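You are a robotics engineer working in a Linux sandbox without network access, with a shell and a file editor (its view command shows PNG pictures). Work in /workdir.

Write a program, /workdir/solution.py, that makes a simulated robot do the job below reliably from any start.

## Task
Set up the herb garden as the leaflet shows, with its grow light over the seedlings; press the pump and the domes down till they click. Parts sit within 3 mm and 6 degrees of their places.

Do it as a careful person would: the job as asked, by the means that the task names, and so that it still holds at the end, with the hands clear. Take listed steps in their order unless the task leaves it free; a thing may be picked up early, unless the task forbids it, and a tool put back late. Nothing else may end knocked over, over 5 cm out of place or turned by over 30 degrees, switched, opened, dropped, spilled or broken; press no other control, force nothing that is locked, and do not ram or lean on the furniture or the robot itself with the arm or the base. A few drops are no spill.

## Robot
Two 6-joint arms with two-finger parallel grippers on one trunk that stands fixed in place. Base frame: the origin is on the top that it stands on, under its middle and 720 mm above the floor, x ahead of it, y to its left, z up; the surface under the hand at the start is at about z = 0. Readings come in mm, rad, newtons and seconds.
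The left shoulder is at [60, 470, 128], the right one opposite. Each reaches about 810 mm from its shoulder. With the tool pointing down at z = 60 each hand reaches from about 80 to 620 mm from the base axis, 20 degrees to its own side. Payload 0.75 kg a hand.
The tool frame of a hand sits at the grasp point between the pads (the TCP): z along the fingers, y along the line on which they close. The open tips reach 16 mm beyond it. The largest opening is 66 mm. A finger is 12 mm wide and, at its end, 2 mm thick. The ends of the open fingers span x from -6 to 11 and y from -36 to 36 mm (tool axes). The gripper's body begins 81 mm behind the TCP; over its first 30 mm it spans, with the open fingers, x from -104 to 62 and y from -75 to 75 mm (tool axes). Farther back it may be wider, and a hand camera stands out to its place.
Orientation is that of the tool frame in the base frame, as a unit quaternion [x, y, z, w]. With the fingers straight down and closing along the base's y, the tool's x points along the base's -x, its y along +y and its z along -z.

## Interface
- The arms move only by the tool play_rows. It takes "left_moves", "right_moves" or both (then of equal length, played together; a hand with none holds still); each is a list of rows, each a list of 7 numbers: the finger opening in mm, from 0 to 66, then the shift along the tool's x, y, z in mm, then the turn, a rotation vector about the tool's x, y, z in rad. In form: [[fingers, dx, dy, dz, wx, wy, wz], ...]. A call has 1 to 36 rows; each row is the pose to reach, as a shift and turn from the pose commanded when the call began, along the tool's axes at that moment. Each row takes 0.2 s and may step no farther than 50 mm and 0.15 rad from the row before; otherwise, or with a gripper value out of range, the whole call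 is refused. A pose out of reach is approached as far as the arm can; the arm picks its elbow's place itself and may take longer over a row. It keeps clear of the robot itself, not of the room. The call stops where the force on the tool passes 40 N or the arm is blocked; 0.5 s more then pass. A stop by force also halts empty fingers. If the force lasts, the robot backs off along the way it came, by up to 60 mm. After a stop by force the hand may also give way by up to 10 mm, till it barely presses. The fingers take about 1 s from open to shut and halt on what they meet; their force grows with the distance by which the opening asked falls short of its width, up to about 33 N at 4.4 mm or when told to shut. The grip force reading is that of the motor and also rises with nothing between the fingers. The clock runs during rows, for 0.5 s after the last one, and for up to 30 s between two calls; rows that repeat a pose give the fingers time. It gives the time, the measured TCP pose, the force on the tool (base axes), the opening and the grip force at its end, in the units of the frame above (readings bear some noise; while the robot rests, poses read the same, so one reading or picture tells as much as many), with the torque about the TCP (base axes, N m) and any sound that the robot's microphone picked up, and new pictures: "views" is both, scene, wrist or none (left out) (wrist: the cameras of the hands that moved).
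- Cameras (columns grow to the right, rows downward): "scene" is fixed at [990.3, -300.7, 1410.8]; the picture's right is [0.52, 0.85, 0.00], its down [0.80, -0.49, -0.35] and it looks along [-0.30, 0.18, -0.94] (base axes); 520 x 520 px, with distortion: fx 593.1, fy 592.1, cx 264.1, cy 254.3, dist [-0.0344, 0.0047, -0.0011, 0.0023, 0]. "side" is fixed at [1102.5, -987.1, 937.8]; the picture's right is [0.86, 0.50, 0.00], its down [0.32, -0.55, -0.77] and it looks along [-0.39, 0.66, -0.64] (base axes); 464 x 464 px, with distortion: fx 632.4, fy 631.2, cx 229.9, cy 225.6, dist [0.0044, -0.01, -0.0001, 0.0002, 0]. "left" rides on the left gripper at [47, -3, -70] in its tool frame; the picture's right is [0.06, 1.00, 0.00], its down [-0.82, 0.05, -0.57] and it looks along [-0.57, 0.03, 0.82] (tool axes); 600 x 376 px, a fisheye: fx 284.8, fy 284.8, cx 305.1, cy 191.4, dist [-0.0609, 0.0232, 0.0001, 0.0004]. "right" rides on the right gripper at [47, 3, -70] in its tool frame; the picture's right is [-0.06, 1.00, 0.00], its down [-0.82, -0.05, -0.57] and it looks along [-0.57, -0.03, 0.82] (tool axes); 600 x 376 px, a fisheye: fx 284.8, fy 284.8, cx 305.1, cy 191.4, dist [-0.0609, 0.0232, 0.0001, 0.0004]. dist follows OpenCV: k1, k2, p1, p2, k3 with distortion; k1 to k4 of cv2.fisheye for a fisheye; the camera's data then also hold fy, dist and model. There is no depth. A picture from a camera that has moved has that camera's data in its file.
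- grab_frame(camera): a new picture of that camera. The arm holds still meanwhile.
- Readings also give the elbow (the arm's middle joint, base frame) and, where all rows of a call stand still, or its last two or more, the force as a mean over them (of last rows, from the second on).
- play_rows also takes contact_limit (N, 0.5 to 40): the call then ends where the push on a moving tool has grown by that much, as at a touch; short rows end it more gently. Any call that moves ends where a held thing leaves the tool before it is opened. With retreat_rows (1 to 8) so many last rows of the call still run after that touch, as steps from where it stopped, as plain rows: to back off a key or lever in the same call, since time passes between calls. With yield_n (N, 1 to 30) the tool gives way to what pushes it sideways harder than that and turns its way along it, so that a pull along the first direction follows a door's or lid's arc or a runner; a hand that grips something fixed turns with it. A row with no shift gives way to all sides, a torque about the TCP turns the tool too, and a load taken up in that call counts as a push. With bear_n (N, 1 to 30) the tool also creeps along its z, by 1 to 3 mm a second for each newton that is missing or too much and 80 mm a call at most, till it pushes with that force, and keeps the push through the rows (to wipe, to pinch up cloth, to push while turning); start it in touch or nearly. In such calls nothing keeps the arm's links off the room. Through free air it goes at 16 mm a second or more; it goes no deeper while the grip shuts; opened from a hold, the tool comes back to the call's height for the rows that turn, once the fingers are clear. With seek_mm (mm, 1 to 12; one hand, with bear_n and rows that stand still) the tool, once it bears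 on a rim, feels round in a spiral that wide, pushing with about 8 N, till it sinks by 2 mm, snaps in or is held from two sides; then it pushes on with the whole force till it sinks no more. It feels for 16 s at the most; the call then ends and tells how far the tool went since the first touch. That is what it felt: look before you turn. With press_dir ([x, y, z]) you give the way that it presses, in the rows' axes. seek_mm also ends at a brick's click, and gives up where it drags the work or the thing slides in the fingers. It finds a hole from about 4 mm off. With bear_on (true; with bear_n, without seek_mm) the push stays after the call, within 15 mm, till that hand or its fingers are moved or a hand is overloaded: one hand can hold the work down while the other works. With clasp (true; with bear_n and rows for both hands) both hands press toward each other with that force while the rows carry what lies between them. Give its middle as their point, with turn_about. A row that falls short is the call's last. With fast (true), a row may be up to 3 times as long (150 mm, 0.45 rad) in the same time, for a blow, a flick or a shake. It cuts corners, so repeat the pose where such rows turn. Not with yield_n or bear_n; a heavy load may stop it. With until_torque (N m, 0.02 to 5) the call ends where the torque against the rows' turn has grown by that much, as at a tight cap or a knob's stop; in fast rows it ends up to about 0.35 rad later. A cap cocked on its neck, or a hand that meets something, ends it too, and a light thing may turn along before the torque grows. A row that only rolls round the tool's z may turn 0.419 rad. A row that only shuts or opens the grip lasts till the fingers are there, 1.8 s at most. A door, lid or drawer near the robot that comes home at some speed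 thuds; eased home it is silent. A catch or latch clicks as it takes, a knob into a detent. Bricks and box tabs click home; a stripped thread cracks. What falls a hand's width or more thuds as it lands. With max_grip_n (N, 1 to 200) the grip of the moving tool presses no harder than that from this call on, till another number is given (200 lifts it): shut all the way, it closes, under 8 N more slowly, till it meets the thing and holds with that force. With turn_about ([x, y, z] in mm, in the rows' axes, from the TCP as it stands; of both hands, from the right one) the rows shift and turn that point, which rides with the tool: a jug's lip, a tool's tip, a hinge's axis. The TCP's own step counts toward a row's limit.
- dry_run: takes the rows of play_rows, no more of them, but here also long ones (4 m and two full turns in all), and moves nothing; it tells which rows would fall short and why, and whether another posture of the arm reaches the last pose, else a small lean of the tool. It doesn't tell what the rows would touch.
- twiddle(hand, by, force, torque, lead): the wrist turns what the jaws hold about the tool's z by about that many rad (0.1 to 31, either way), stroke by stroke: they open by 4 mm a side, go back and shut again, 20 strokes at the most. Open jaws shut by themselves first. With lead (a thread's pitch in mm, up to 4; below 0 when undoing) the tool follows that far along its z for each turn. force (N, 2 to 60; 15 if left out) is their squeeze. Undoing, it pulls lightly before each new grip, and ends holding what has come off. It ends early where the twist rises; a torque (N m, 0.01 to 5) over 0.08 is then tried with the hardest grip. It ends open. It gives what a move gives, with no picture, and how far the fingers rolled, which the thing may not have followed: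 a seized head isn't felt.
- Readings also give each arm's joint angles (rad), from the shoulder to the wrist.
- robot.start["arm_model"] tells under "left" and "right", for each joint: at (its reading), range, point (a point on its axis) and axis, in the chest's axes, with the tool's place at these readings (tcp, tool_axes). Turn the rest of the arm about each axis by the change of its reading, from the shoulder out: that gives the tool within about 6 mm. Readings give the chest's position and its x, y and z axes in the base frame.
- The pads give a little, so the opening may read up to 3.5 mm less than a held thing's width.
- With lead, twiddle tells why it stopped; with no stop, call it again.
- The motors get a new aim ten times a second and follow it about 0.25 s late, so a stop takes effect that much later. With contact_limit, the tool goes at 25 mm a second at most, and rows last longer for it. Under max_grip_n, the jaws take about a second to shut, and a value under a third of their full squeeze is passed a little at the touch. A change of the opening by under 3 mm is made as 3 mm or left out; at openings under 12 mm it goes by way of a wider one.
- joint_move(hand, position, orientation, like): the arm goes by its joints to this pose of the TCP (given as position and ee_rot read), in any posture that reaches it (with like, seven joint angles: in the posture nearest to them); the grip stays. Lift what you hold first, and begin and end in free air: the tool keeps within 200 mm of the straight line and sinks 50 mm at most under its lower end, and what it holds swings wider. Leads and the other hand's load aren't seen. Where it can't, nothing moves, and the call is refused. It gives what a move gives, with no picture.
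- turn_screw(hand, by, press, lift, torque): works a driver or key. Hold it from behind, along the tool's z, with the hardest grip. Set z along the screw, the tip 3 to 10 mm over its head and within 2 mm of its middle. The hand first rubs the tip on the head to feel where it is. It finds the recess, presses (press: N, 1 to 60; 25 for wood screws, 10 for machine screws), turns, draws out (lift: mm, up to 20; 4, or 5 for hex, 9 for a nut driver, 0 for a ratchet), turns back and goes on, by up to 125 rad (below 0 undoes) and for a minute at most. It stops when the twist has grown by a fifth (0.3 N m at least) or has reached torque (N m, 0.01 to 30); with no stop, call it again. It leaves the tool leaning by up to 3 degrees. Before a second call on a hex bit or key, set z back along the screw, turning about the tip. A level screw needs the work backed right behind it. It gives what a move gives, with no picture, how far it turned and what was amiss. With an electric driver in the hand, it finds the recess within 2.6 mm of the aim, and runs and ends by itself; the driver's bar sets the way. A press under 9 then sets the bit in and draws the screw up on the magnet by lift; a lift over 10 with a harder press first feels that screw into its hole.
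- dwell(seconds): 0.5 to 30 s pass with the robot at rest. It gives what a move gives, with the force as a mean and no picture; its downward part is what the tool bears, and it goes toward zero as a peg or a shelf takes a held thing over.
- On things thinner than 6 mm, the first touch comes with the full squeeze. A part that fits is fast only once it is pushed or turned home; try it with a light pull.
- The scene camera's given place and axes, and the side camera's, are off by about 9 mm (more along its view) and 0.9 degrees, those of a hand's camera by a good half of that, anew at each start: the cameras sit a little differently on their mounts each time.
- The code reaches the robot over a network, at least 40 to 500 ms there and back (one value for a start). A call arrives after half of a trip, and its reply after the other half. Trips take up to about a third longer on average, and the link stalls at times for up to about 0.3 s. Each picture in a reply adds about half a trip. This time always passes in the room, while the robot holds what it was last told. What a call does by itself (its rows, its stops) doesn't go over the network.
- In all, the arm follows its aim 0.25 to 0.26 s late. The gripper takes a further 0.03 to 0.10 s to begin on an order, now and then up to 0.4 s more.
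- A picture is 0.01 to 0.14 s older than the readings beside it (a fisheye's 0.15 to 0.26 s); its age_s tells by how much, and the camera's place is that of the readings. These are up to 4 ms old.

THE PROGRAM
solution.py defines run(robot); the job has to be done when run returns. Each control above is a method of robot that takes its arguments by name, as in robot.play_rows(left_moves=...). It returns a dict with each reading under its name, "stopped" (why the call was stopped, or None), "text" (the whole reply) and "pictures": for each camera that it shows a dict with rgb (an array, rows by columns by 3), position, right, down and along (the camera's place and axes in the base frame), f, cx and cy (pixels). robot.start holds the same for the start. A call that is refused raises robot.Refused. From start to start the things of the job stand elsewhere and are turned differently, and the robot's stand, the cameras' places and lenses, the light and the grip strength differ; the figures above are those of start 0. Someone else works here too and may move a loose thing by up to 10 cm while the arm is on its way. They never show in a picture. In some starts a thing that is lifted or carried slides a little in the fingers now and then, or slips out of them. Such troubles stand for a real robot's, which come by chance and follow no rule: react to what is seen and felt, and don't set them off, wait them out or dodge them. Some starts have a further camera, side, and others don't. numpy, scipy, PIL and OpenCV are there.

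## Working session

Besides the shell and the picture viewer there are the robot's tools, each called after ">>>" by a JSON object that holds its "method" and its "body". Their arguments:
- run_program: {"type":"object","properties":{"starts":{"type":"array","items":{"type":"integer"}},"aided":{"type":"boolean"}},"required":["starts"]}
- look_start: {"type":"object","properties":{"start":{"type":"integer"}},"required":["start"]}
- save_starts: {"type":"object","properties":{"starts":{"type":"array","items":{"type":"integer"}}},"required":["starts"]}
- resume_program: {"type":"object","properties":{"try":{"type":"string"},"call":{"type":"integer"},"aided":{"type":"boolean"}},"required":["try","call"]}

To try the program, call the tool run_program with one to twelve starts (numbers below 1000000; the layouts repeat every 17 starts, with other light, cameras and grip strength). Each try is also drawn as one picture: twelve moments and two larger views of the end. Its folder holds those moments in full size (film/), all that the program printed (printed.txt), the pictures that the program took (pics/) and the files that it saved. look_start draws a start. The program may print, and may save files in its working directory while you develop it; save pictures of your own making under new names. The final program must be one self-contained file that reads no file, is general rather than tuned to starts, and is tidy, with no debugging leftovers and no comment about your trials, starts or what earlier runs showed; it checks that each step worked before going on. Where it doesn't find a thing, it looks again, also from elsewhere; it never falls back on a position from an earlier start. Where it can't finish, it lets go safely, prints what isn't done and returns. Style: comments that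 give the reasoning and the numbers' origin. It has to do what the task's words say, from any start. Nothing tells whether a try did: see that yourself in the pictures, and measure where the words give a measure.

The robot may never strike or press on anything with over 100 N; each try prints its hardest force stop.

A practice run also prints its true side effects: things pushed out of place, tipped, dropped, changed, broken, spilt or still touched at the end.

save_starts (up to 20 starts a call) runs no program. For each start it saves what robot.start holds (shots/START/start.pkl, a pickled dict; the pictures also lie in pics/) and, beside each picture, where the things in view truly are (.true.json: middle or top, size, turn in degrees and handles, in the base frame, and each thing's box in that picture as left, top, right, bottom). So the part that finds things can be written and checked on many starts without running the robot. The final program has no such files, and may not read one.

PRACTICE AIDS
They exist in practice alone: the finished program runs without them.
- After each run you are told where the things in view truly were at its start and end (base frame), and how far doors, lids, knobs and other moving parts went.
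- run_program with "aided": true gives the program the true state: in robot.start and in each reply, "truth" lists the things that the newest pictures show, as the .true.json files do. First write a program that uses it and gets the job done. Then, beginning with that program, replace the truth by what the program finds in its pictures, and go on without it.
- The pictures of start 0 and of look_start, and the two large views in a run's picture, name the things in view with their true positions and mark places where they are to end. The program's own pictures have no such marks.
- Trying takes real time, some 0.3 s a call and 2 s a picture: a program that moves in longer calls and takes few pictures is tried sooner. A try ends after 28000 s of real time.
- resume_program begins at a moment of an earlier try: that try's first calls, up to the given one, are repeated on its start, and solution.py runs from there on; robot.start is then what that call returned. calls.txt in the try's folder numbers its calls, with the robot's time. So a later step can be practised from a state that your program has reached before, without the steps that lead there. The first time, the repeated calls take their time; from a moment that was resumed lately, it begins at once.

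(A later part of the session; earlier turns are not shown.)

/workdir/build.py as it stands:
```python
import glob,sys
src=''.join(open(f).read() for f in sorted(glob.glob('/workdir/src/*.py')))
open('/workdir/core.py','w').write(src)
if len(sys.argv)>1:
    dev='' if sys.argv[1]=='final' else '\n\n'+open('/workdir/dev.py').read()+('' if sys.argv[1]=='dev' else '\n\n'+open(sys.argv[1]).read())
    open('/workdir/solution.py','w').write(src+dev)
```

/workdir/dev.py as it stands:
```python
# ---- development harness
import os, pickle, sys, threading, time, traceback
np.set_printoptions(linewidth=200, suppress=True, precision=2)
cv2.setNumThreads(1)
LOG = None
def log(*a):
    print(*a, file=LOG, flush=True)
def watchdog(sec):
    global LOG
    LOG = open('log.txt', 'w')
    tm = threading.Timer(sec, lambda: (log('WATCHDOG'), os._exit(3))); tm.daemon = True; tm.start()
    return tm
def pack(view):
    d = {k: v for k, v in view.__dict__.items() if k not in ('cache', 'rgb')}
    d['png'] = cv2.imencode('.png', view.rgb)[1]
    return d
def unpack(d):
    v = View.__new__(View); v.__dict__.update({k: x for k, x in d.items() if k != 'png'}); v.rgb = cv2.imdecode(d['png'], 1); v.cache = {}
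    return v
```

```bash
cd /workdir && awk '/step 13/{f=1} f' runs/013_start16/log.txt | grep -v "fit#" | cut -c1-150 | head -24; echo; awk '/step 10/{f=1} /step 11/{f=0} f' runs/013_start16/log.txt | grep -v "r\[ *-\?0\. \+-\?0\. \+-\?0\. *\]$" | sed 's/tank [0-9.]*\[[^]]*\] d\[\([^]]*\)\] r\[[^]]*\]/T[\1]/' | cut -c1-175 | awk '/insert/{f=1} f' | head -52
```

```text
 662 1226 ######## step 13 light cpu 66
 662 1226 =plan [L [[  0.  -11.8 145.6] ?] None]
 662 1226 lift L light[444.8 381.2  14.8] [[  0.  -11.8 145.6] ?]
 674 1247  =grip opening 17.2 lean 15 camup -0.3 at [  0.  -1. 145.]
 676 1249 insert L [-138.5    0.    29.5]
 682 1280  =watch 2
 687 1292  =sight off [ -0.9  -2.1 128.9] tilt [-0.5  0.1  0.3] w 17.2 slip [-1.1  0.3 -0.7]
 693 1306  =sight off [ 0.4  0.8 71.1] tilt [ 0.5 -0.   0. ] w 17.2 slip [-0.2  0.4 -0.6]
 696 1312  enter L [-138.5    0.    29.5] [[ 1.1  0.6  1.5 -1.9  0.5  2. ] [ 0.4  0.8  0.6  0.9  1.3 -2.9]] 55.50
 702 1326   =sight off [-0.  -0.5 62. ] tilt [-0.   0.1 -0.4] w 17.2 slip [ 0.   0.7 -0.5]
 704 1330   tap [ 0.1 -0.  -1. ]
 709 1342    =sight off [-0.6  0.5 47.9] tilt [0.2 0.3 0.2] w 17.2 slip [ 0.6  0.5 -0.4]
 709 1342   =reached 48.0
 715 1352    =lower True [-0.5  0.   2.8]
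 720 1365     =sight off [-0.3  0.3 -1.3] tilt [ 0.2  0.1 -0.3] w 17.2 slip [ 0.8  0.4 -0.5]
 720 1365    =reached -1.3
 721 1367   =press_home True h -1.2

 512  981 insert L [68.  0. 83.]
 514  991  =watch 1
 515  991   fit#138 [515] T[ 0.1 -0.2 -0.1] | dome 0.54[0.7] d[ 0.4 -1.5  2.2] r[-2.2 -0.8 -0. ] | pot 0.00[1.] d[ 0.1 -1.3 -0.1] r[-0.  -0.  -0.1]
 516  991   fit#140 [515, 516] T[-0.   0.1  0.1] | dome 0.56[0.6 0.6] d[ 0.3 -0.  -1.3] r[0.6 0.1 0. ] | pot 0.80[1. 1.] d[-0.1  0.6  0.4] r[-0.1  0.1 -0. ]
 516  991  =sight off [-1.2 -2.5 43. ] tilt [0.1 1.2 0.2] w 12.1 slip [ 1.4 -3.7  2.1]
 518  994   fit#141 [518] T[-0.6 -0.4  0.1] | dome 0.39[0.5] d[-0.7  1.9 -1.4] r[1.6 0.6 0. ] | pot 0.00[1.] d[-0.5 -0.9 -0.2] r[ 0.1 -0.1  0. ]
 519  994   fit#143 [518, 519] T[-0.   0.1  0. ] | dome 0.56[0.5 0.7] d[ 0.5 -0.9  0.1] r[-0.9 -0.4  0. ] | pot 0.79[1. 1.] d[-0.2  0.6  0.3] r[-0.1  0.  -0. ]
 519  994  =sight off [ 3.   0.3 44.8] tilt [ 0.5 -0.8  0.1] w 12.1 slip [ 1.1 -2.3  0.7]
 523 1000  enter L [68.  0. 83.] [[ 0.5  0.3  1.6  0.8  0.8 -1. ]] 12
 525 1002    fit#144 [525] T[ 0.   0.3 -0.1] | dome 0.62[0.8] d[-0.2  0.5  0.8] r[1.7 0.6 0. ] | pot 0.00[1.] d[ 0.1 -0.2 -0.4] r[ 0.1 -0.  -0.1]
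 526 1002    fit#146 [525, 526] T[0.  0.1 0. ] | dome 0.73[0.8 0.8] d[-0.2 -0.2 -0.2] r[0.1 0.4 0. ] | pot 0.72[1. 1.] d[-0.1  0.5  0.3] r[-0.1  0.1 -0. ]
 526 1002   =sight off [ 1.9  1.4 17.5] tilt [ 1.1 -1.7  0. ] w 12.1 slip [ 0.2 -1.1  1.3]
 531 1010   tap [ 0.3 -0.7  6.4]
 531 1010   =reached 11.9
 533 1012    fit#147 [533] T[-0.3 -0.3  0. ] | dome 0.64[0.8] d[-0.   0.7  0.3] r[ 0.3 -0.2  0. ] | pot 0.00[1.] d[-0.2 -0.7 -0.2] r[ 0.1 -0.1 -0. ]
 534 1012    fit#149 [533, 534] T[0.  0.1 0. ] | dome 0.76[0.8 0.8] d[-0.1 -0.3 -0.2] r[ 0.4  0.5 -0. ] | pot 0.72[1. 1.] d[-0.2  0.5  0.3] r[-0.1  0.1 -0. ]
 534 1012   =sight off [ 1.5  1.  17.8] tilt [ 0.5 -0.7 -0. ] w 12.1 slip [-0.1 -0.3  1.4]
 539 1020   tap [-0.1 -1.1  6. ]
 539 1020   =reached 11.4
 541 1022    fit#150 [541] T[ 0.4 -0.   0.1] | dome 0.59[0.7] d[-0.3  0.9  1.5] r[1.3 0.4 0. ] | pot 0.27[0.8] d[ 0.6 -0.4 -0.3] r[ 0.1 -0.1  0.1]
 542 1022    fit#152 [541, 542] T[-0.   0.1  0.1] | dome 0.74[0.8 0.8] d[ 0.2 -0.6 -1.5] r[-0.2  0.  -0. ] | pot 0.63[0.8 0.9] d[-0.   0.5  0.3] r[-0.1  0.1 -0. ]
 542 1022   =sight off [ 0.6  0.1 18.7] tilt [ 0.3 -0.9 -0. ] w 12.1 slip [-0.5  0.6  1.4]
 545 1028   tap [-0.1 -0.6  5.2]
 545 1028   =reached 10.6
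 547 1029    fit#153 [547] T[-0.2 -0.2 -0.3] | dome 0.59[0.7] d[-0.2  0.9  1.3] r[0.8 0.  0. ] | pot 0.00[1.] d[-0.1 -0.7 -1.2] r[ 0.1 -0.   0. ]
 548 1029   =sight off [ 1.3 -0.7 19.3] tilt [ 0.2 -0.1 -0.2] w 12.1 slip [-0.8  0.9  1.7]
 551 1035   tap [-0.  -1.2  6.2]
 551 1035   =reached 11.8
 554 1036   =sight off [-0.8  0.7 16.1] tilt [-0.1  0.3 -0.1] w 12.1 slip [-1.3  1.7  1.3]
 557 1042   tap [ 0.4 -0.3 -1.9]
 557 1042   =reached 3.1
 558 1043    =lower False [ 1.5 -1.1  5.5]
 559 1045    =push -7.0 [484.7 -42.7 146.1] F[-4.2, 3.3, 2.9]
 560 1046    =push -12.0 [484.3 -42.7 146. ] F[-3.2, 1.9, 10.1]
 561 1048    =push -16.0 [484.7 -42.1 145.6] F[3.3, -2.7, 14.8]
 562 1049       REPLY None ['heard: snap']
 562 1049    =push -20.0 [484.7 -41.7 144.5] F[9.6, -7.6, 23.8]
 563 1051   =press_home True h -0.7
 571 1068 fit#159 [569, 571] T[ 0.8 -0.7 -0.7] | dome 0.75[0.8 0.9] d[ 1.2 -0.6 -2.1] r[-0.2 -0.4 -0.4]
 571 1068 =sits True off [-0.1 -2.1 -1.3] tilt [-0.5  0.3  0.1] TRUE [69.  2.] z[83.0, 144.0] t0
```

```bash
cd /workdir && ls && wc -l src/* && cat e5.py
```

```text
__pycache__
ba.py
build.py
core.py
dev.py
dv.py
e1.py
e2.py
e3.py
e4.py
e5.py
ed.py
fit2.py
fit3.py
fitarm.py
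fitj.py
fitj2.py
fric.py
geo.py
kin.py
lg.sh
mock.py
mont.py
pics
plan_test.py
plot.py
py
rp.py
runs
shots
solution.py
src
start0
tcal.py
truth.py
view
vis.py
   171 src/10_geometry.py
    66 src/20_camera.py
   134 src/30_calibration.py
   172 src/40_arm.py
   158 src/50_shapes.py
   125 src/55_parts.py
   217 src/60_vision.py
   172 src/65_search.py
   372 src/70_planning.py
   256 src/80_survey.py
   450 src/90_job.py
  2293 total
import copy, json, re
STATE=dict(calls=0,n=0,depth=0,t=0.0)
RESUME=None   # path of a checkpoint
STOP_AFTER=99
TRIES=6
LENIENT=()
class Spy:
    def __init__(s,robot): s.r=robot; s.start=robot.start; s.Refused=robot.Refused; s.truth={}
    def _done(s,rep):
        STATE['calls']+=1; STATE['t']=rep.get('time_s',STATE['t'])
        if rep.get('truth'): s.truth=rep['truth']
        return rep
    def grab_frame(s,**k): return s._done(s.r.grab_frame(**k))
    def play_rows(s,**k):
        rep=s._done(s.r.play_rows(**k))
        extra=[l for l in rep['text'].split('\n') if not re.match(r'(time_s|left_|right_|chest|(left|right) joints allow)',l) and l.strip()]
        if extra or rep['stopped']: L('  REPLY',rep['stopped'],extra)
        return rep
def L(*a): log('%4d %4.0f'%(STATE['calls'],STATE['t']),' '*STATE['depth']+' '.join(map(str,a)))
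def brief(a):
    if isinstance(a,Arm): return a.side[0].upper()
    if isinstance(a,Thing): return '%s%s'%(a.kind,a.centre.round(1))
    if isinstance(a,np.ndarray): return str(a[:3,3].round(1)) if a.shape==(4,4) else str(a.round(1)) if a.size<7 else '..'
    if isinstance(a,View): return 'v%d'%a.n
    if isinstance(a,(list,tuple)): return '['+' '.join(map(brief,a))+']'
    if isinstance(a,(float,np.floating)): return '%.2f'%a
    return str(a) if isinstance(a,(int,str,bool,np.bool_,Exception,type(None))) else '?'
def traced(cls,name,after=None,enter=True):
    f=getattr(cls,name)
    def g(self,*a,**k):
        if enter: L(name,*map(brief,a))
        STATE['depth']+=1
        try: r=f(self,*a,**k)
        except Exception as e: L('!!',name,repr(e)); raise
        finally: STATE['depth']-=1
        if after: L('='+name,after(self,r,*a))
        return r
    setattr(cls,name,g)
def light_view(v):
    d={k:x for k,x in v.__dict__.items() if k not in('cache','rgb','cover')}
    d['cover']=[(c.kind,c.pose,getattr(c.shape,'key',None),id(c.original)) for c in v.cover]
    return d
_hs=hand_shape
def hand_shape(o,whole=True):
    s=_hs(o,whole); s.key=(o,whole); return s
_fit=fit
def fit(freedoms,views,scenery,reaches,slack=0.7):
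    things=list({t:0 for f in freedoms for t in f.things}); before={t:t.pose for t in things+scenery}
    r=_fit(freedoms,views,scenery,reaches,slack)
    if STATE.get('quiet'): return r
    STATE['n']+=1
    with open('fits.pkl','ab') as f:
        pickle.dump(dict(n=STATE['n'],calls=STATE['calls'],views=[light_view(v) for v in views],things={id(t):(t.kind,p,t.pose) for t,p in before.items()},scenery=[id(t) for t in scenery],
            freedoms=[([id(t) for t in fr.things],fr.pivot,fr.spread) for fr in freedoms],reaches=reaches,slack=slack,cams=r,truth=STATE['spy'].truth),f)
    heads=list({fr.things[0]:0 for fr in freedoms})
    L('fit#%d'%STATE['n'],[v.n for v in views],' | '.join('%s %.2f%s d%s r%s'%(t.kind,t.support,np.round(t.supports,1),(t.centre-apply(before[t],t.middle)).round(1),(twist_to(before[t],t.pose)[:3]/DEG).round(1)) for t in heads))
    return r
_search=search
def search(kind,volume,scenery,last=None):
    STATE['quiet']=True
    try: t=_search(kind,volume,scenery,last)
    finally: STATE['quiet']=False
    L('search',kind,t and '%s %.2f up %.2f'%(t.centre.round(),t.support,t.pose[2,2])); return t
_look=Watcher.look
def look(self,arm):
    v=_look(self,arm); v.n=STATE['calls']; os.makedirs('v',exist_ok=True); cv2.imwrite('v/%d.png'%v.n,v.rgb[...,::-1]); return v
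Watcher.look=look
def off(G,part,seat):
    F=inverse(G.tank.pose@seat)@part.pose
    return 'off %s tilt %s'%(F[:3,3].round(1),(turn_of(F[:3,:3])/DEG).round(1))
def tru(G,kind):
    T=[t for t in (STATE['spy'].truth if STATE.get('spy') else []) if isinstance(t,dict)]
    tank=[t for t in T if 'tank' in t['name']]
    if not tank: return ''
    F=pose(np.r_[tank[0]['centre'][:2],0],rot_z(np.arctan2(G.tank.pose[1,0],G.tank.pose[0,0])))@pose(13.8*X)
    key={'seedling':'basil','light':'grow light'}.get(kind,kind)
    return 'TRUE '+' '.join('%s z%s t%s'%(local(F,t['centre'])[:2].round(),t['foot_top_z'],t['tilt']) for t in T if key in t['name'] and (np.abs(local(F,t['centre'])[:2])<[150,60]).all())
for n in 'survey find_again lift set_down hand_over insert recover draw_tank'.split(): traced(Gardener,n)
traced(Gardener,'grip',lambda G,r,arm,part,g,w:'opening %.1f lean %.0f camup %.1f at %s'%(arm.opening,angle_between(arm.tool[:3,2],-Z)/DEG,arm.tool[2,0],apply(g,CONTACT).round()),False)
traced(Gardener,'plan',lambda G,r,*a:brief(r),False)
traced(Gardener,'watch',lambda G,r,*a:len(r),False)
traced(Gardener,'sight',lambda G,r,arm,seat,*w:off(G,arm.held,seat)+' w %.1f slip %s'%(arm.opening,(arm.tool[:3,:3]@(arm.in_hand-arm.gripped)[:3,3]).round(1)),False)
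traced(Gardener,'enter',None)
traced(Gardener,'press_home',lambda G,r,arm,seat,*a:'%s h %.1f'%(r,G.height(arm,seat)),False)
traced(Gardener,'reached',lambda G,r,*a:'%.1f'%r,False)
traced(Gardener,'sits',lambda G,r,part:'%s %s %s'%(r,off(G,part,G.seats[part]),tru(G,part.kind)),False)
_straight=Arm.straight
def straight(A,goal,step=12,free=True):
    _straight(A,goal,step,free)
    if step==4: L('tap',(A.tool[:3,3]-goal[:3,3]).round(1))
Arm.straight=straight
traced(Arm,'lower',lambda A,r,goal,st:'%s %s'%(r,(A.tool[:3,3]-goal[:3,3]).round(1)),False)
traced(Arm,'push',lambda A,r,q,p,f:'%s %s F%s'%(f[2],(A.tool[:3,3]).round(1),A.reply[A.side+'_ft_force']),False)
_install=Gardener.install
def install(self,kind,seat):
    k=STATE['step']=STATE.get('step',0)+1
    if k<STATE.get('skip',0): return
    if k>STOP_AFTER: raise Trouble('dev stop')
    r=self.robot; self.robot=None; keep=[(a,a.reply) for a in self.arms.values()]
    for a in self.arms.values(): a.robot=None; a.reply={}
    with open('cp%d.pkl'%k,'wb') as f: Pk(f).dump(dict(G={n:x for n,x in self.__dict__.items() if n!='survey'},calls=STATE['calls'],step=k))
    self.robot=r
    for a,rep in keep: a.robot=r; a.reply=rep
    L('######## step',k,kind,'cpu %.0f'%time.process_time()); t0=STATE['t']
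    try: _install(self,kind,seat); STATE.setdefault('res',[]).append('%s %.0f'%(kind[:4],STATE['t']-t0))
    except Trouble as e:
        STATE.setdefault('res',[]).append('%s FAIL'%kind[:4])
        if k<4 or isinstance(e,Lost): raise
        for a in self.arms.values():
            if a.held: self.set_down(a)
Gardener.install=install
_sits=Gardener.sits
Gardener.sits=lambda G,part:_sits(G,part) or (part.kind in LENIENT and norm(part.centre-apply(G.tank.pose@G.seats[part],part.middle))<9)
_print=print
def print(*a,**k):
    if 'trying again' in str(a[0]): L('TROUBLE',*a)
    else: _print(*a,**k)
class Pk(pickle.Pickler):
    def reducer_override(s,o): return (eval,(o.__name__,)) if isinstance(o,type) and o.__name__ in('Thing','Shape','Arm','View') else NotImplemented
def run(robot):
    tm=watchdog(4500); spy=STATE['spy']=Spy(robot)
    try:
        if RESUME:
            C=pickle.load(open(RESUME,'rb')); G=Gardener.__new__(Gardener); G.__dict__.update(C['G']); G.robot=spy
            for t in G.things:
                if t.kind in SHAPES: t.shape=SHAPES[t.kind]
            for a in G.arms.values(): a.robot=spy
            G.__dict__.setdefault('tried',[]); G.__dict__.setdefault('first_place',G.tank.centre)
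            STATE.update(calls=C['calls'],skip=C['step']); G.survey=lambda:None
        else: G=Gardener(spy)
        G.work(); G.withdraw(); print('DONE',G.undone())
    except Exception as e:
        log(traceback.format_exc()); print('END',repr(e)[:100])
    L('cpu',time.process_time()); print(STATE.get('res'))
    tm.cancel()
```

```bash
cd /workdir && cat src/90_job.py
```

```text
# --------------------------------------------------------------------- the job

CLICKS = ("pump", "dome")
DROPPED_IN = ("pot", "seedling")        # they taper, and so find their own middle
HOVER = 6.0                             # a part is lined up this far over a mouth; closer, shadows blur its outline
# Where a part that sticks at a mouth is tried next (mm): the fits have about a millimetre of play all round.
TAPS = [np.zeros(3)] * 3 + [radius * rot_z(angle * DEG) @ X for radius, angles in ((1.2, (0, 180, 90, 270)), (2.4, (45, 225, 135, 315)))
                            for angle in angles]
TRIES = 14                              # steps and retries for one part


def only(grasp, width):
    return grasp[None], np.array([width]), np.zeros(1)


class Gardener(Watcher):
    """Takes the parts one by one and puts them into the tank."""

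    def __init__(self, robot):
        super().__init__(robot)
        self.seats = {}                 # where each part in the garden belongs, in the tank's frame
        self.origins = {}               # where each part last lay on the table
        self.tried = []                 # each arm and tool pose with which a part was gone for
        self.stop = None                # the held part's next stop, if that isn't the garden
        self.measured_by = None         # the arm that last measured the tank
        self.measured = None            # and the pose that it found

    # ------------------------------------------------------------ taking

    def plan(self, part, seat):
        """The arm and grasp with which to take a part, and the part's next stop; None if there is no way.
        The stop is None for the garden, else a pose with the grasp, if any, that takes the part over there."""
        grasps = grasps_of(part.kind)
        start, end = Station(self, part, part.pose, grasps), Station(self, part, self.tank.pose @ seat, grasps, final=True)
        for side, tool in self.tried:       # the part still lies there, so a grip like that one came to nothing
            unlike = (start.tools - tool) * [1, 1, 1, 0.02]
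            start.costs[SIDES.index(side)] += ramp(np.sqrt(np.square(unlike).sum((-2, -1))), 0.8, 0.3)
        legs, cost = plan_for(self, part, self.tank, start, end)
        passing = part.kind in BALANCE and cost > 2 * LEG + 1 and hand_over_for(self, part, start, end)
        if passing and passing[-1] < cost + 2:
            (side, grasp, twin), taker, frame, cost = passing
            stop = frame, (start.grasps[taker[1]], start.widths[taker[1]])
        elif legs:
            _, (side, grasp, twin), station, _ = legs[0]
            stop = None if station is end else (station.pose, None)
        else:
            return None
        return self.arms[SIDES[side]], (twins_of(part.kind)[twin] @ start.grasps[grasp], start.widths[grasp]), stop

    def grip(self, arm, part, grasp, width):
        """Measure a part, come at it, look once more and close the fingers on it."""
        planned = part.pose
        arm.fingers(opening_for(width))
        views = self.inspect(arm, part)
        if turn_between(part.kind, planned, part.pose) > 12 * DEG:
            raise Trouble(f"the {part.kind} lies otherwise than it seemed")
        self.go(arm, joints_for(arm.side, part.pose @ grasp @ BACKED))
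        if not self.refit(part, views + [self.look(arm)], FINE):
            raise Trouble(f"the {part.kind} has moved")
        arm.settle(part.pose @ grasp @ BACKED, 2)
        arm.straight(part.pose @ grasp @ pose(-3 * Z), step=8)
        arm.settle(part.pose @ grasp, 1)
        arm.width = width
        arm.fingers(0, max_grip_n=SQUEEZE[part.kind])
        if not arm.holds():
            arm.fingers(opening_for(width))
            arm.straight(arm.tool @ BACKED)
            raise Trouble(f"the fingers missed the {part.kind}")
        # The closing fingers have drawn the part to their middle.
        in_hand = inverse(arm.tool) @ part.pose
        arm.held = part
        arm.in_hand = arm.gripped = shifted(in_hand, -(in_hand @ grasp)[1, 3] * Y)

    def let_go(self, arm, opening):
        arm.held = None
        arm.fingers(opening)

    def in_hand_freedom(self, arm):
        """Between the pads a part slides, mostly downward, and turns round the line on which they close;
        a long one also droops."""
        if not arm.holds():
            raise Trouble(f"the {arm.held.kind} has slipped out")
        tool, droop = arm.tool, 3 if arm.held.kind in BALANCE else 1
        pads = tool @ pose(CONTACT, rot_y(np.arctan2(tool[2, 0], tool[2, 2])))
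        return Freedom([arm.held], pads, [droop, 2 + droop, droop, 1, 0.5, 3], tool @ arm.gripped)

    def check_hold(self, arm):
        """See how the part sits in the hand."""
        fit([self.in_hand_freedom(arm)], [self.look(arm)], self.scenery, COARSE[1:], 0.01)
        arm.in_hand = inverse(arm.tool) @ arm.held.pose

    def twin_for(self, arm, frame, final=False):
        """The twin in which the held part, as it really sits in the hand, can be brought to a pose; or None."""
        entry = Station(self, arm.held, frame, only(inverse(arm.in_hand), arm.width), final).choose(arm.side)
        return entry and twins_of(arm.held.kind)[entry[2]]

    def hand_over(self, giver, frame, grasp, width):
        part, taker = giver.held, self.other(giver)
        self.go(giver, joints_for(giver.side, frame @ inverse(giver.in_hand)))
        self.check_hold(giver)
        self.grip(taker, part, grasp, width)
        self.stop = None
        self.let_go(giver, opening_for(giver.width))
        giver.straight(giver.tool @ BACKED)
        self.park(giver)
        self.check_hold(taker)

    def places_for(self, arm, wished):
        """Poses on the table for the held part: the wished ones, where it lay, then any."""
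        yield from [*wished, *self.origins.get(arm.held, ())]
        for anywhere in (False, True):
            yield from (spot.pose for spot in spots_for(self, arm.held, self.tank, only(inverse(arm.in_hand), arm.width), anywhere))

    def set_down(self, arm, *wished, gaps=(0, 12)):
        """Put the held part on the table; with a gap under it if the fingers would be in the way. Tells whether there was a place."""
        for gap, frame in ((gap, frame) for gap in gaps for frame in self.places_for(arm, wished)):
            twin = self.twin_for(arm, shifted(frame, gap * Z))
            if twin is not None:
                break
        else:
            return False
        frame = shifted(frame, gap * Z) @ twin
        self.go(arm, joints_for(arm.side, shifted(frame, LIFT * Z) @ inverse(arm.in_hand)))
        self.check_hold(arm)
        goal = frame @ inverse(arm.in_hand)
        arm.settle(shifted(goal, (BOARD + 4) * Z), 2)
        arm.lower(shifted(goal, -14 * Z), 4)
        arm.relax()
        self.let_go(arm, opening_for(arm.width))
        arm.straight(arm.tool @ BACKED)
        return True

    def draw_tank(self):
        """Drag the open tank by a wall toward the arms, back the way that it was moved; by less than the 5 cm
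        that would put it out of place."""
        tank, grasps = self.tank, grasps_of("tank")
        back = (self.first_place - tank.centre) * [1, 1, 0]
        goal = shifted(tank.pose, 44 * (unit(back) if back[0] < -20 else -X))
        legs, _ = cheapest(Station(self, tank, tank.pose, grasps), [], Station(self, tank, goal, grasps))
        skin = apply(goal, tank.shape.skin)
        if not legs or any(thing.distance(skin, 10).min() < 3 for thing in self.things if thing not in self.garden):
            raise Trouble("no way to draw the tank within reach")
        side, grasp, _ = legs[0][1]
        arm, self.measured_by = self.arms[SIDES[side]], None
        self.park(self.other(arm))
        self.grip(arm, tank, grasps[0][grasp], grasps[1][grasp])
        try:
            arm.straight(shifted(arm.tool, (goal - tank.pose)[:3, 3] * [1, 1, 0]), step=4, free=False)
            arm.relax()
        finally:
            self.let_go(arm, opening_for(arm.width))
            for part in self.garden[1:]:
                part.pose = tank.pose @ self.seats[part]
        arm.straight(arm.tool @ BACKED)
        self.measure_garden(arm)

    # --------------------------------------------------------- putting in

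    def measure_garden(self, arm):
        if self.measured_by is not arm:
            self.measured_by = None
            self.park(self.other(arm))
            self.inspect(arm, self.tank)
            self.measured_by, self.measured = arm, self.tank.pose

    def host(self, kind, seat):
        """The pot onto which a dome goes."""
        pots = [thing for thing in self.garden if thing.kind == "pot" and kind == "dome"]
        return min(pots, key=lambda pot: norm(self.seats[pot][:3, 3] - seat[:3, 3]), default=None)

    def target(self, kind, seat):
        """The pose for a part in the base frame. A dome's follows its pot, which has some play in the deck."""
        frame, host = self.tank.pose @ seat, self.host(kind, seat)
        if host:
            frame[:2, 3] = apply(host.pose, 50 * Z)[:2]
        return frame

    def tool_at(self, arm, seat, height, offset=0):
        """The tool's pose that has the held part so high over its seat."""
        return shifted(self.target(arm.held.kind, seat), height * Z + offset) @ inverse(arm.in_hand)

    def height(self, arm, seat):
        """How high the held part's foot is over its seat, at its highest corner."""
        return local(self.target(arm.held.kind, seat), apply(arm.held.pose, arm.held.foot))[:, 2].max()

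    def reached(self, arm, seat, stands):
        """The height after a touch. A long part turns in the fingers rather than hold the hand up, so it is looked at."""
        if arm.held.kind in BALANCE:
            self.sight(arm, seat, stands, COARSE[1:])
        return self.height(arm, seat)

    def sight(self, arm, seat, stands, reaches=FINE, least=0.2):
        """Measure the held part and the garden in the same pictures. The hand's own camera can't tell
        distances along its view, so the other hand's camera looks from the side, at each of its stands."""
        part, host, watcher = arm.held, self.host(arm.held.kind, seat), self.other(arm)

        def adjust_to(views):
            freedoms = [Freedom(self.garden, pose(apply(self.tank.pose, RIM * Z)), [0.2, 0.2, 0.5, 1.5, 1.5, 0.8], self.measured),
                        self.in_hand_freedom(arm)]
            if host:
                freedoms.append(Freedom([host], host.pose @ pose(45 * Z), [0.5, 0.5, 0.01, 0.7, 0.7, 0.5], self.tank.pose @ self.seats[host]))
            fit(freedoms, views, self.scenery, reaches, [0.01] + [1.5] * (len(views) - 1))
            arm.in_hand = inverse(arm.tool) @ part.pose

        views = [self.look(arm)]
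        adjust_to(views)
        verdicts = [verdict(self.tank, least)]
        for stand in sorted(stands, key=lambda q: np.abs(q - watcher.q).max()):
            if np.abs(stand - watcher.q).max() > 0.05:
                self.go(watcher, stand)
            # The two arms disagree by some millimetres, so first the other camera is put where its picture says.
            side = self.look(watcher)
            side.pose, = fit([Freedom(self.garden + [part], part.pose, [0.01] * 6)], [side], self.scenery, COARSE[:5], 4)
            verdicts.append(verdict(self.tank, least))
            if verdicts[-1] is not False:
                views.append(side)
        if False in verdicts and True not in verdicts:
            self.measured_by = None
            raise Trouble("the tank has moved")
        if len(views) > 1:
            adjust_to(views)

    def watch(self, arm, seat):
        """Postures from which the other hand's camera sees the held part meet its place. A long part gets two,
        since its own hand's camera sees little of that."""
        part, watcher, mouth = arm.held, self.other(arm), MOUTHS[arm.held.kind][-1]
        tools = [self.tool_at(arm, seat, share * CLEAR[part.kind]) for share in (0, 0.5, 1)]
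        ghosts = [Thing("unknown", tool @ arm.in_hand, part.shape) for tool in tools]
        ghosts += [Thing("unknown", piece.pose, piece.shape) for tool in (tools[0], tools[0] @ BACKED, tools[2])
                   for piece in arm_pieces(arm.side, joints_for(arm.side, tool), parting(part.kind, arm.width)) if not np.isnan(piece.pose).any()]
        points = apply(shifted(self.target(part.kind, seat), (mouth + 3) * Z), part.foot)
        steep = 0.5 if points[:, 2].max() < self.table + RIM else 0.8 if part.kind == "light" else 1.0
        stands, earlier = [], [types.SimpleNamespace(place=(tools[0] @ arm.camera)[:3, 3])]
        with self.keeping_off(ghosts):
            for _ in range(2 if part.kind in BALANCE else 1):
                if self.take_stand(watcher, part, points, 150 + 60 * (part.kind == "deck"), earlier, steep):
                    stands.append(watcher.q)
                    earlier.append(types.SimpleNamespace(place=(watcher.tool @ watcher.camera)[:3, 3]))
        return stands

    def line_up(self, arm, seat, stands, height, offset=0):
        """Hold the part so high over its seat; look again after any large correction."""
        for _ in range(3):
            self.sight(arm, seat, stands)
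            miss = norm((arm.held.pose[:3, 3] - self.target(arm.held.kind, seat)[:3, 3] - offset)[:2])
            arm.settle(self.tool_at(arm, seat, height, offset), 0.9)
            if miss < 3:
                return

    def insert(self, arm, seat):
        """Put the held part into its place and let it go."""
        part, kind = arm.held, arm.held.kind
        self.measure_garden(arm)
        twin = self.twin_for(arm, self.target(kind, seat), final=True)
        if twin is None:
            raise Misfit(f"the {kind} can't go in as it is held")
        seat = seat @ twin
        # A first look is taken from over the whole garden, in case that has been moved.
        top = max(thing.corners[:, 2].max() for thing in self.garden) - self.target(kind, seat)[2, 3]
        self.go(arm, raised(arm.side, joints_for(arm.side, self.tool_at(arm, seat, CLEAR[kind])), max(0, top + 15 - CLEAR[kind])))
        stands = self.watch(arm, seat)
        self.sight(arm, seat, stands, COARSE[1:], 0.35)
        self.go(arm, joints_for(arm.side, self.tool_at(arm, seat, CLEAR[kind])))
        clear = self.tool_at(arm, seat, CLEAR[kind])[2, 3]
        try:
            self.line_up(arm, seat, stands, CLEAR[kind] if kind == "dome" else MOUTHS[kind][0] + HOVER)
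            if kind in DROPPED_IN:
                arm.lower(self.tool_at(arm, seat, lift_for(kind, inverse(arm.in_hand), arm.width) or -3), 12)
            else:
                for mouth in MOUTHS[kind]:
                    self.enter(arm, seat, stands, mouth)
            arm.relax()
            self.let_go(arm, parting(kind, arm.width))
            self.garden.append(part)
            self.seats[part] = seat
            part.pose = self.target(kind, seat)
        finally:
            if kind == "light" and not arm.held:        # its bar is over the fingers
                arm.straight(arm.tool @ BACKED, step=9)
            else:
                arm.rise(clear - arm.tool[2, 3])
        self.park(self.other(arm))

    def enter(self, arm, seat, stands, mouth):
        """Feel for a mouth with the held part, and after the last one take it all the way home."""
        kind, clicks = arm.held.kind, arm.clicks
        # Aimed so much too deep, a part that misses the mouth bears on the rim with about 3 N.
        depth = 5 if kind == "deck" else 7
        for offset in TAPS:
            arm.straight(self.tool_at(arm, seat, mouth + HOVER, offset), step=6, free=False)
            self.line_up(arm, seat, stands, mouth + HOVER, offset)
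            arm.straight(self.tool_at(arm, seat, mouth - depth, offset), step=4, free=False)
            if self.reached(arm, seat, stands) < mouth - 2 and (mouth != MOUTHS[kind][-1] or self.press_home(arm, seat, stands, offset, clicks)):
                return
        raise Misfit(f"the {kind} won't go in")

    def press_home(self, arm, seat, stands, offset, clicks):
        """Lower the held part till it bears, and push it straight down, harder and harder, till it clicks or,
        if it has no catch, is at the bottom. Tells whether it is."""
        kind = arm.held.kind

        def home():
            return arm.clicks > clicks if kind in CLICKS else self.reached(arm, seat, stands) < 3

        # The catches take up to 25 N, and the joints' friction up to 8 N more.
        for force in (7, 12, 16, 20, 24, 27, 30, 33, 33) if kind in CLICKS else (5, 8, 8):
            if force < 11 and self.height(arm, seat) > 0:
                arm.lower(self.tool_at(arm, seat, -4, offset), 10)
            done = home()
            if done or kind == "deck" or (kind in CLICKS and self.height(arm, seat) > 6):
                break
            # The robot's own limit of 40 N, friction included, may end a push.
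            with contextlib.suppress(Stopped):
                arm.push(joints_for(arm.side, self.tool_at(arm, seat, self.height(arm, seat), offset)), arm.held.pose[:3, 3], -force * Z)
        else:
            done = home()
        arm.relax()
        return done

    def offset(self, part):
        """How far a part, as last measured, lies off its seat. The light leans in its socket, so its foot counts."""
        point = part.middle * (part.kind != "light")
        return apply(part.pose, point) - apply(self.tank.pose @ self.seats[part], point)

    def sits(self, part):
        """Whether a part is down on its seat within the task's 3 mm and 6 degrees. Sideways a seat leaves under 2 mm
        of play, less than a faint outline can be measured to; so there only a plain miss counts."""
        offset = self.offset(part)
        return norm(offset[:2]) < 6 and -5 < offset[2] < 3 and turn_between(part.kind, part.pose, self.tank.pose @ self.seats[part]) < 6 * DEG

    def confirm(self, arm, part):
        """Measure a part that was let go; if it doesn't sit in its place, it counts as loose again."""
        views, points = [], some_points(part)
        points = points[points[:, 2] > self.table + (DECK_TOP if len(self.garden) > 4 else 0)]
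        for _ in range(2):
            views = self.study(arm, part, points, 140 + 0.5 * part.radius, 2, views)
            fit([Freedom(self.garden, pose(apply(self.tank.pose, RIM * Z)), [0.3, 0.3, 2, 3, 3, 2]),
                 Freedom([part], pose(part.centre), [3, 3, 3, 2, 2, 3])], views, self.scenery, COARSE[1:])
            self.measured_by, self.measured = arm, self.tank.pose
            if verdict(part) is not False and self.sits(part):
                # It rests level on its seat, so only where it lies within its play is worth keeping.
                part.pose = shifted(self.tank.pose @ self.seats[part], np.clip(self.offset(part), -1.2, 1.2) * [1, 1, 0])
                return
        self.garden.remove(part)
        raise Trouble(f"the {part.kind} doesn't sit in its place")

    # ------------------------------------------------------------ the whole

    def take(self, kind, seat, begun):
        """Pick up a loose part of a kind; one that was begun with comes first."""
        loose = [thing for thing in self.things if thing.kind == kind and thing not in self.garden]
        # A part that lies needs a slanting hand at the tank, for which there is more room early on.
        for part in sorted(loose, key=lambda thing: (thing is not begun, thing.pose[2, 2] > 0.9, norm(thing.centre - self.tank.centre))):
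            plan = self.plan(part, seat)
            if plan:
                return part, *plan
        if len(self.garden) < 4 and self.tank.centre[0] > 500:      # further off, a hand can't reach the tank's floor
            self.draw_tank()
        raise Trouble(f"no way to take a {kind}")

    def lift(self, arm, part, grasp):
        # The hand that is to put the part in measures the garden while it is still empty.
        if not self.stop or self.stop[1]:
            self.measure_garden(self.other(arm) if self.stop else arm)
        self.park(self.other(arm))
        self.tried.append((arm.side, part.pose @ grasp[0]))
        self.grip(arm, part, *grasp)
        if (np.abs(local(self.tank.pose, part.centre)[:2]) > [150, 70]).any():
            self.origins[part] = [part.pose]
        arm.rise(LIFT)
        self.check_hold(arm)

    def recover(self, part, afresh):
        """After a step has failed: find a part that has slipped out; to begin afresh, set down one that hasn't."""
        arm = self.holder(part)
        if arm is None:
            return
        arm.relax()
        if not arm.holds():
            self.let_go(arm, arm.width)
            self.find_again(part)
        elif afresh:
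            self.park(self.other(arm))
            self.set_down(arm)

    def install(self, kind, seat):
        """Bring a part to a seat, by way of the table or the other hand if need be."""
        part, troubles = None, []
        for _ in range(TRIES):
            try:
                if troubles and part:
                    self.recover(part, len(troubles) > 1 or isinstance(troubles[-1], Misfit))
                if not (part and self.holder(part)):
                    troubles = []
                    part, arm, grasp, self.stop = self.take(kind, seat, part)
                    self.lift(arm, part, grasp)
                if self.stop and not self.stop[1]:
                    if not self.set_down(self.holder(part), self.stop[0]):
                        raise Trouble(f"no place to set the {kind} down")
                    continue
                if self.stop:
                    self.hand_over(self.holder(part), self.stop[0], *self.stop[1])
                arm = self.holder(part)
                self.insert(arm, seat)
                return self.confirm(arm, part)
            except Lost:
                raise
            except Trouble as trouble:
                print(f"{trouble}; trying again")
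                troubles.append(trouble)
        raise Trouble(f"the {kind} could not be put in")

    def work(self):
        """The leaflet's steps, in their order."""
        self.survey()
        for kind, place in (("float", TUBE), ("pump", 0 * X), ("deck", 0 * X)):
            self.install(kind, pose(place + LEVEL[kind] * Z))
        for kind in ("pot", "seedling", "dome"):
            # The hole furthest from the parts comes first, so that no part is carried over another.
            supply = np.mean([thing.centre for thing in self.things if thing.kind == kind], 0)
            for x in sorted(HOLES, key=lambda x: -norm(apply(self.tank.pose, x * X) - supply)):
                self.install(kind, pose(x * X + LEVEL[kind] * Z))
        self.install("light", pose(SOCKET + LEVEL["light"] * Z))

    def withdraw(self):
        """Set down whatever is still held, and take the hands clear."""
        for arm in self.arms.values():
            with contextlib.suppress(Trouble):
                if arm.held and arm.holds():
                    self.set_down(arm, gaps=(0, 12, 40, 80))
        for arm in self.arms.values():
            with contextlib.suppress(Trouble):
                self.park(arm)

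    def undone(self):
        """The parts that are not in the garden."""
        counts = {kind: STOCK[kind] - sum(part.kind == kind for part in self.garden) for kind in LEVEL}
        return [f"{count} x {kind}" for kind, count in counts.items() if count]


def run(robot):
    gardener = Gardener(robot)
    try:
        gardener.work()
    except Trouble as trouble:
        print("Stopped:", trouble)
    gardener.withdraw()
    print("Not put in: " + ", ".join(gardener.undone()) if gardener.undone() else "The herb garden is set up.")
```

```bash
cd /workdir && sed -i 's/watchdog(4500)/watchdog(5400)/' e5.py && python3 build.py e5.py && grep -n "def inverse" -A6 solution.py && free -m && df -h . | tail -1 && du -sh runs
```

```text
75:def inverse(frame):
76-    """Solved in full: with a mere transpose, rounding errors would triple whenever a pose is turned about itself."""
77-    return np.linalg.inv(frame)
78-
79-
80-def apply(frame, points):
81-    return np.asarray(points, float) @ frame[:3, :3].T + frame[:3, 3]
               total        used        free      shared  buff/cache   available
Mem:            3984         324        3720          13         127        3660
Swap:              0           0           0
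/dev/vda        252G  6.0G   76G   8% /
4.4G	runs
```

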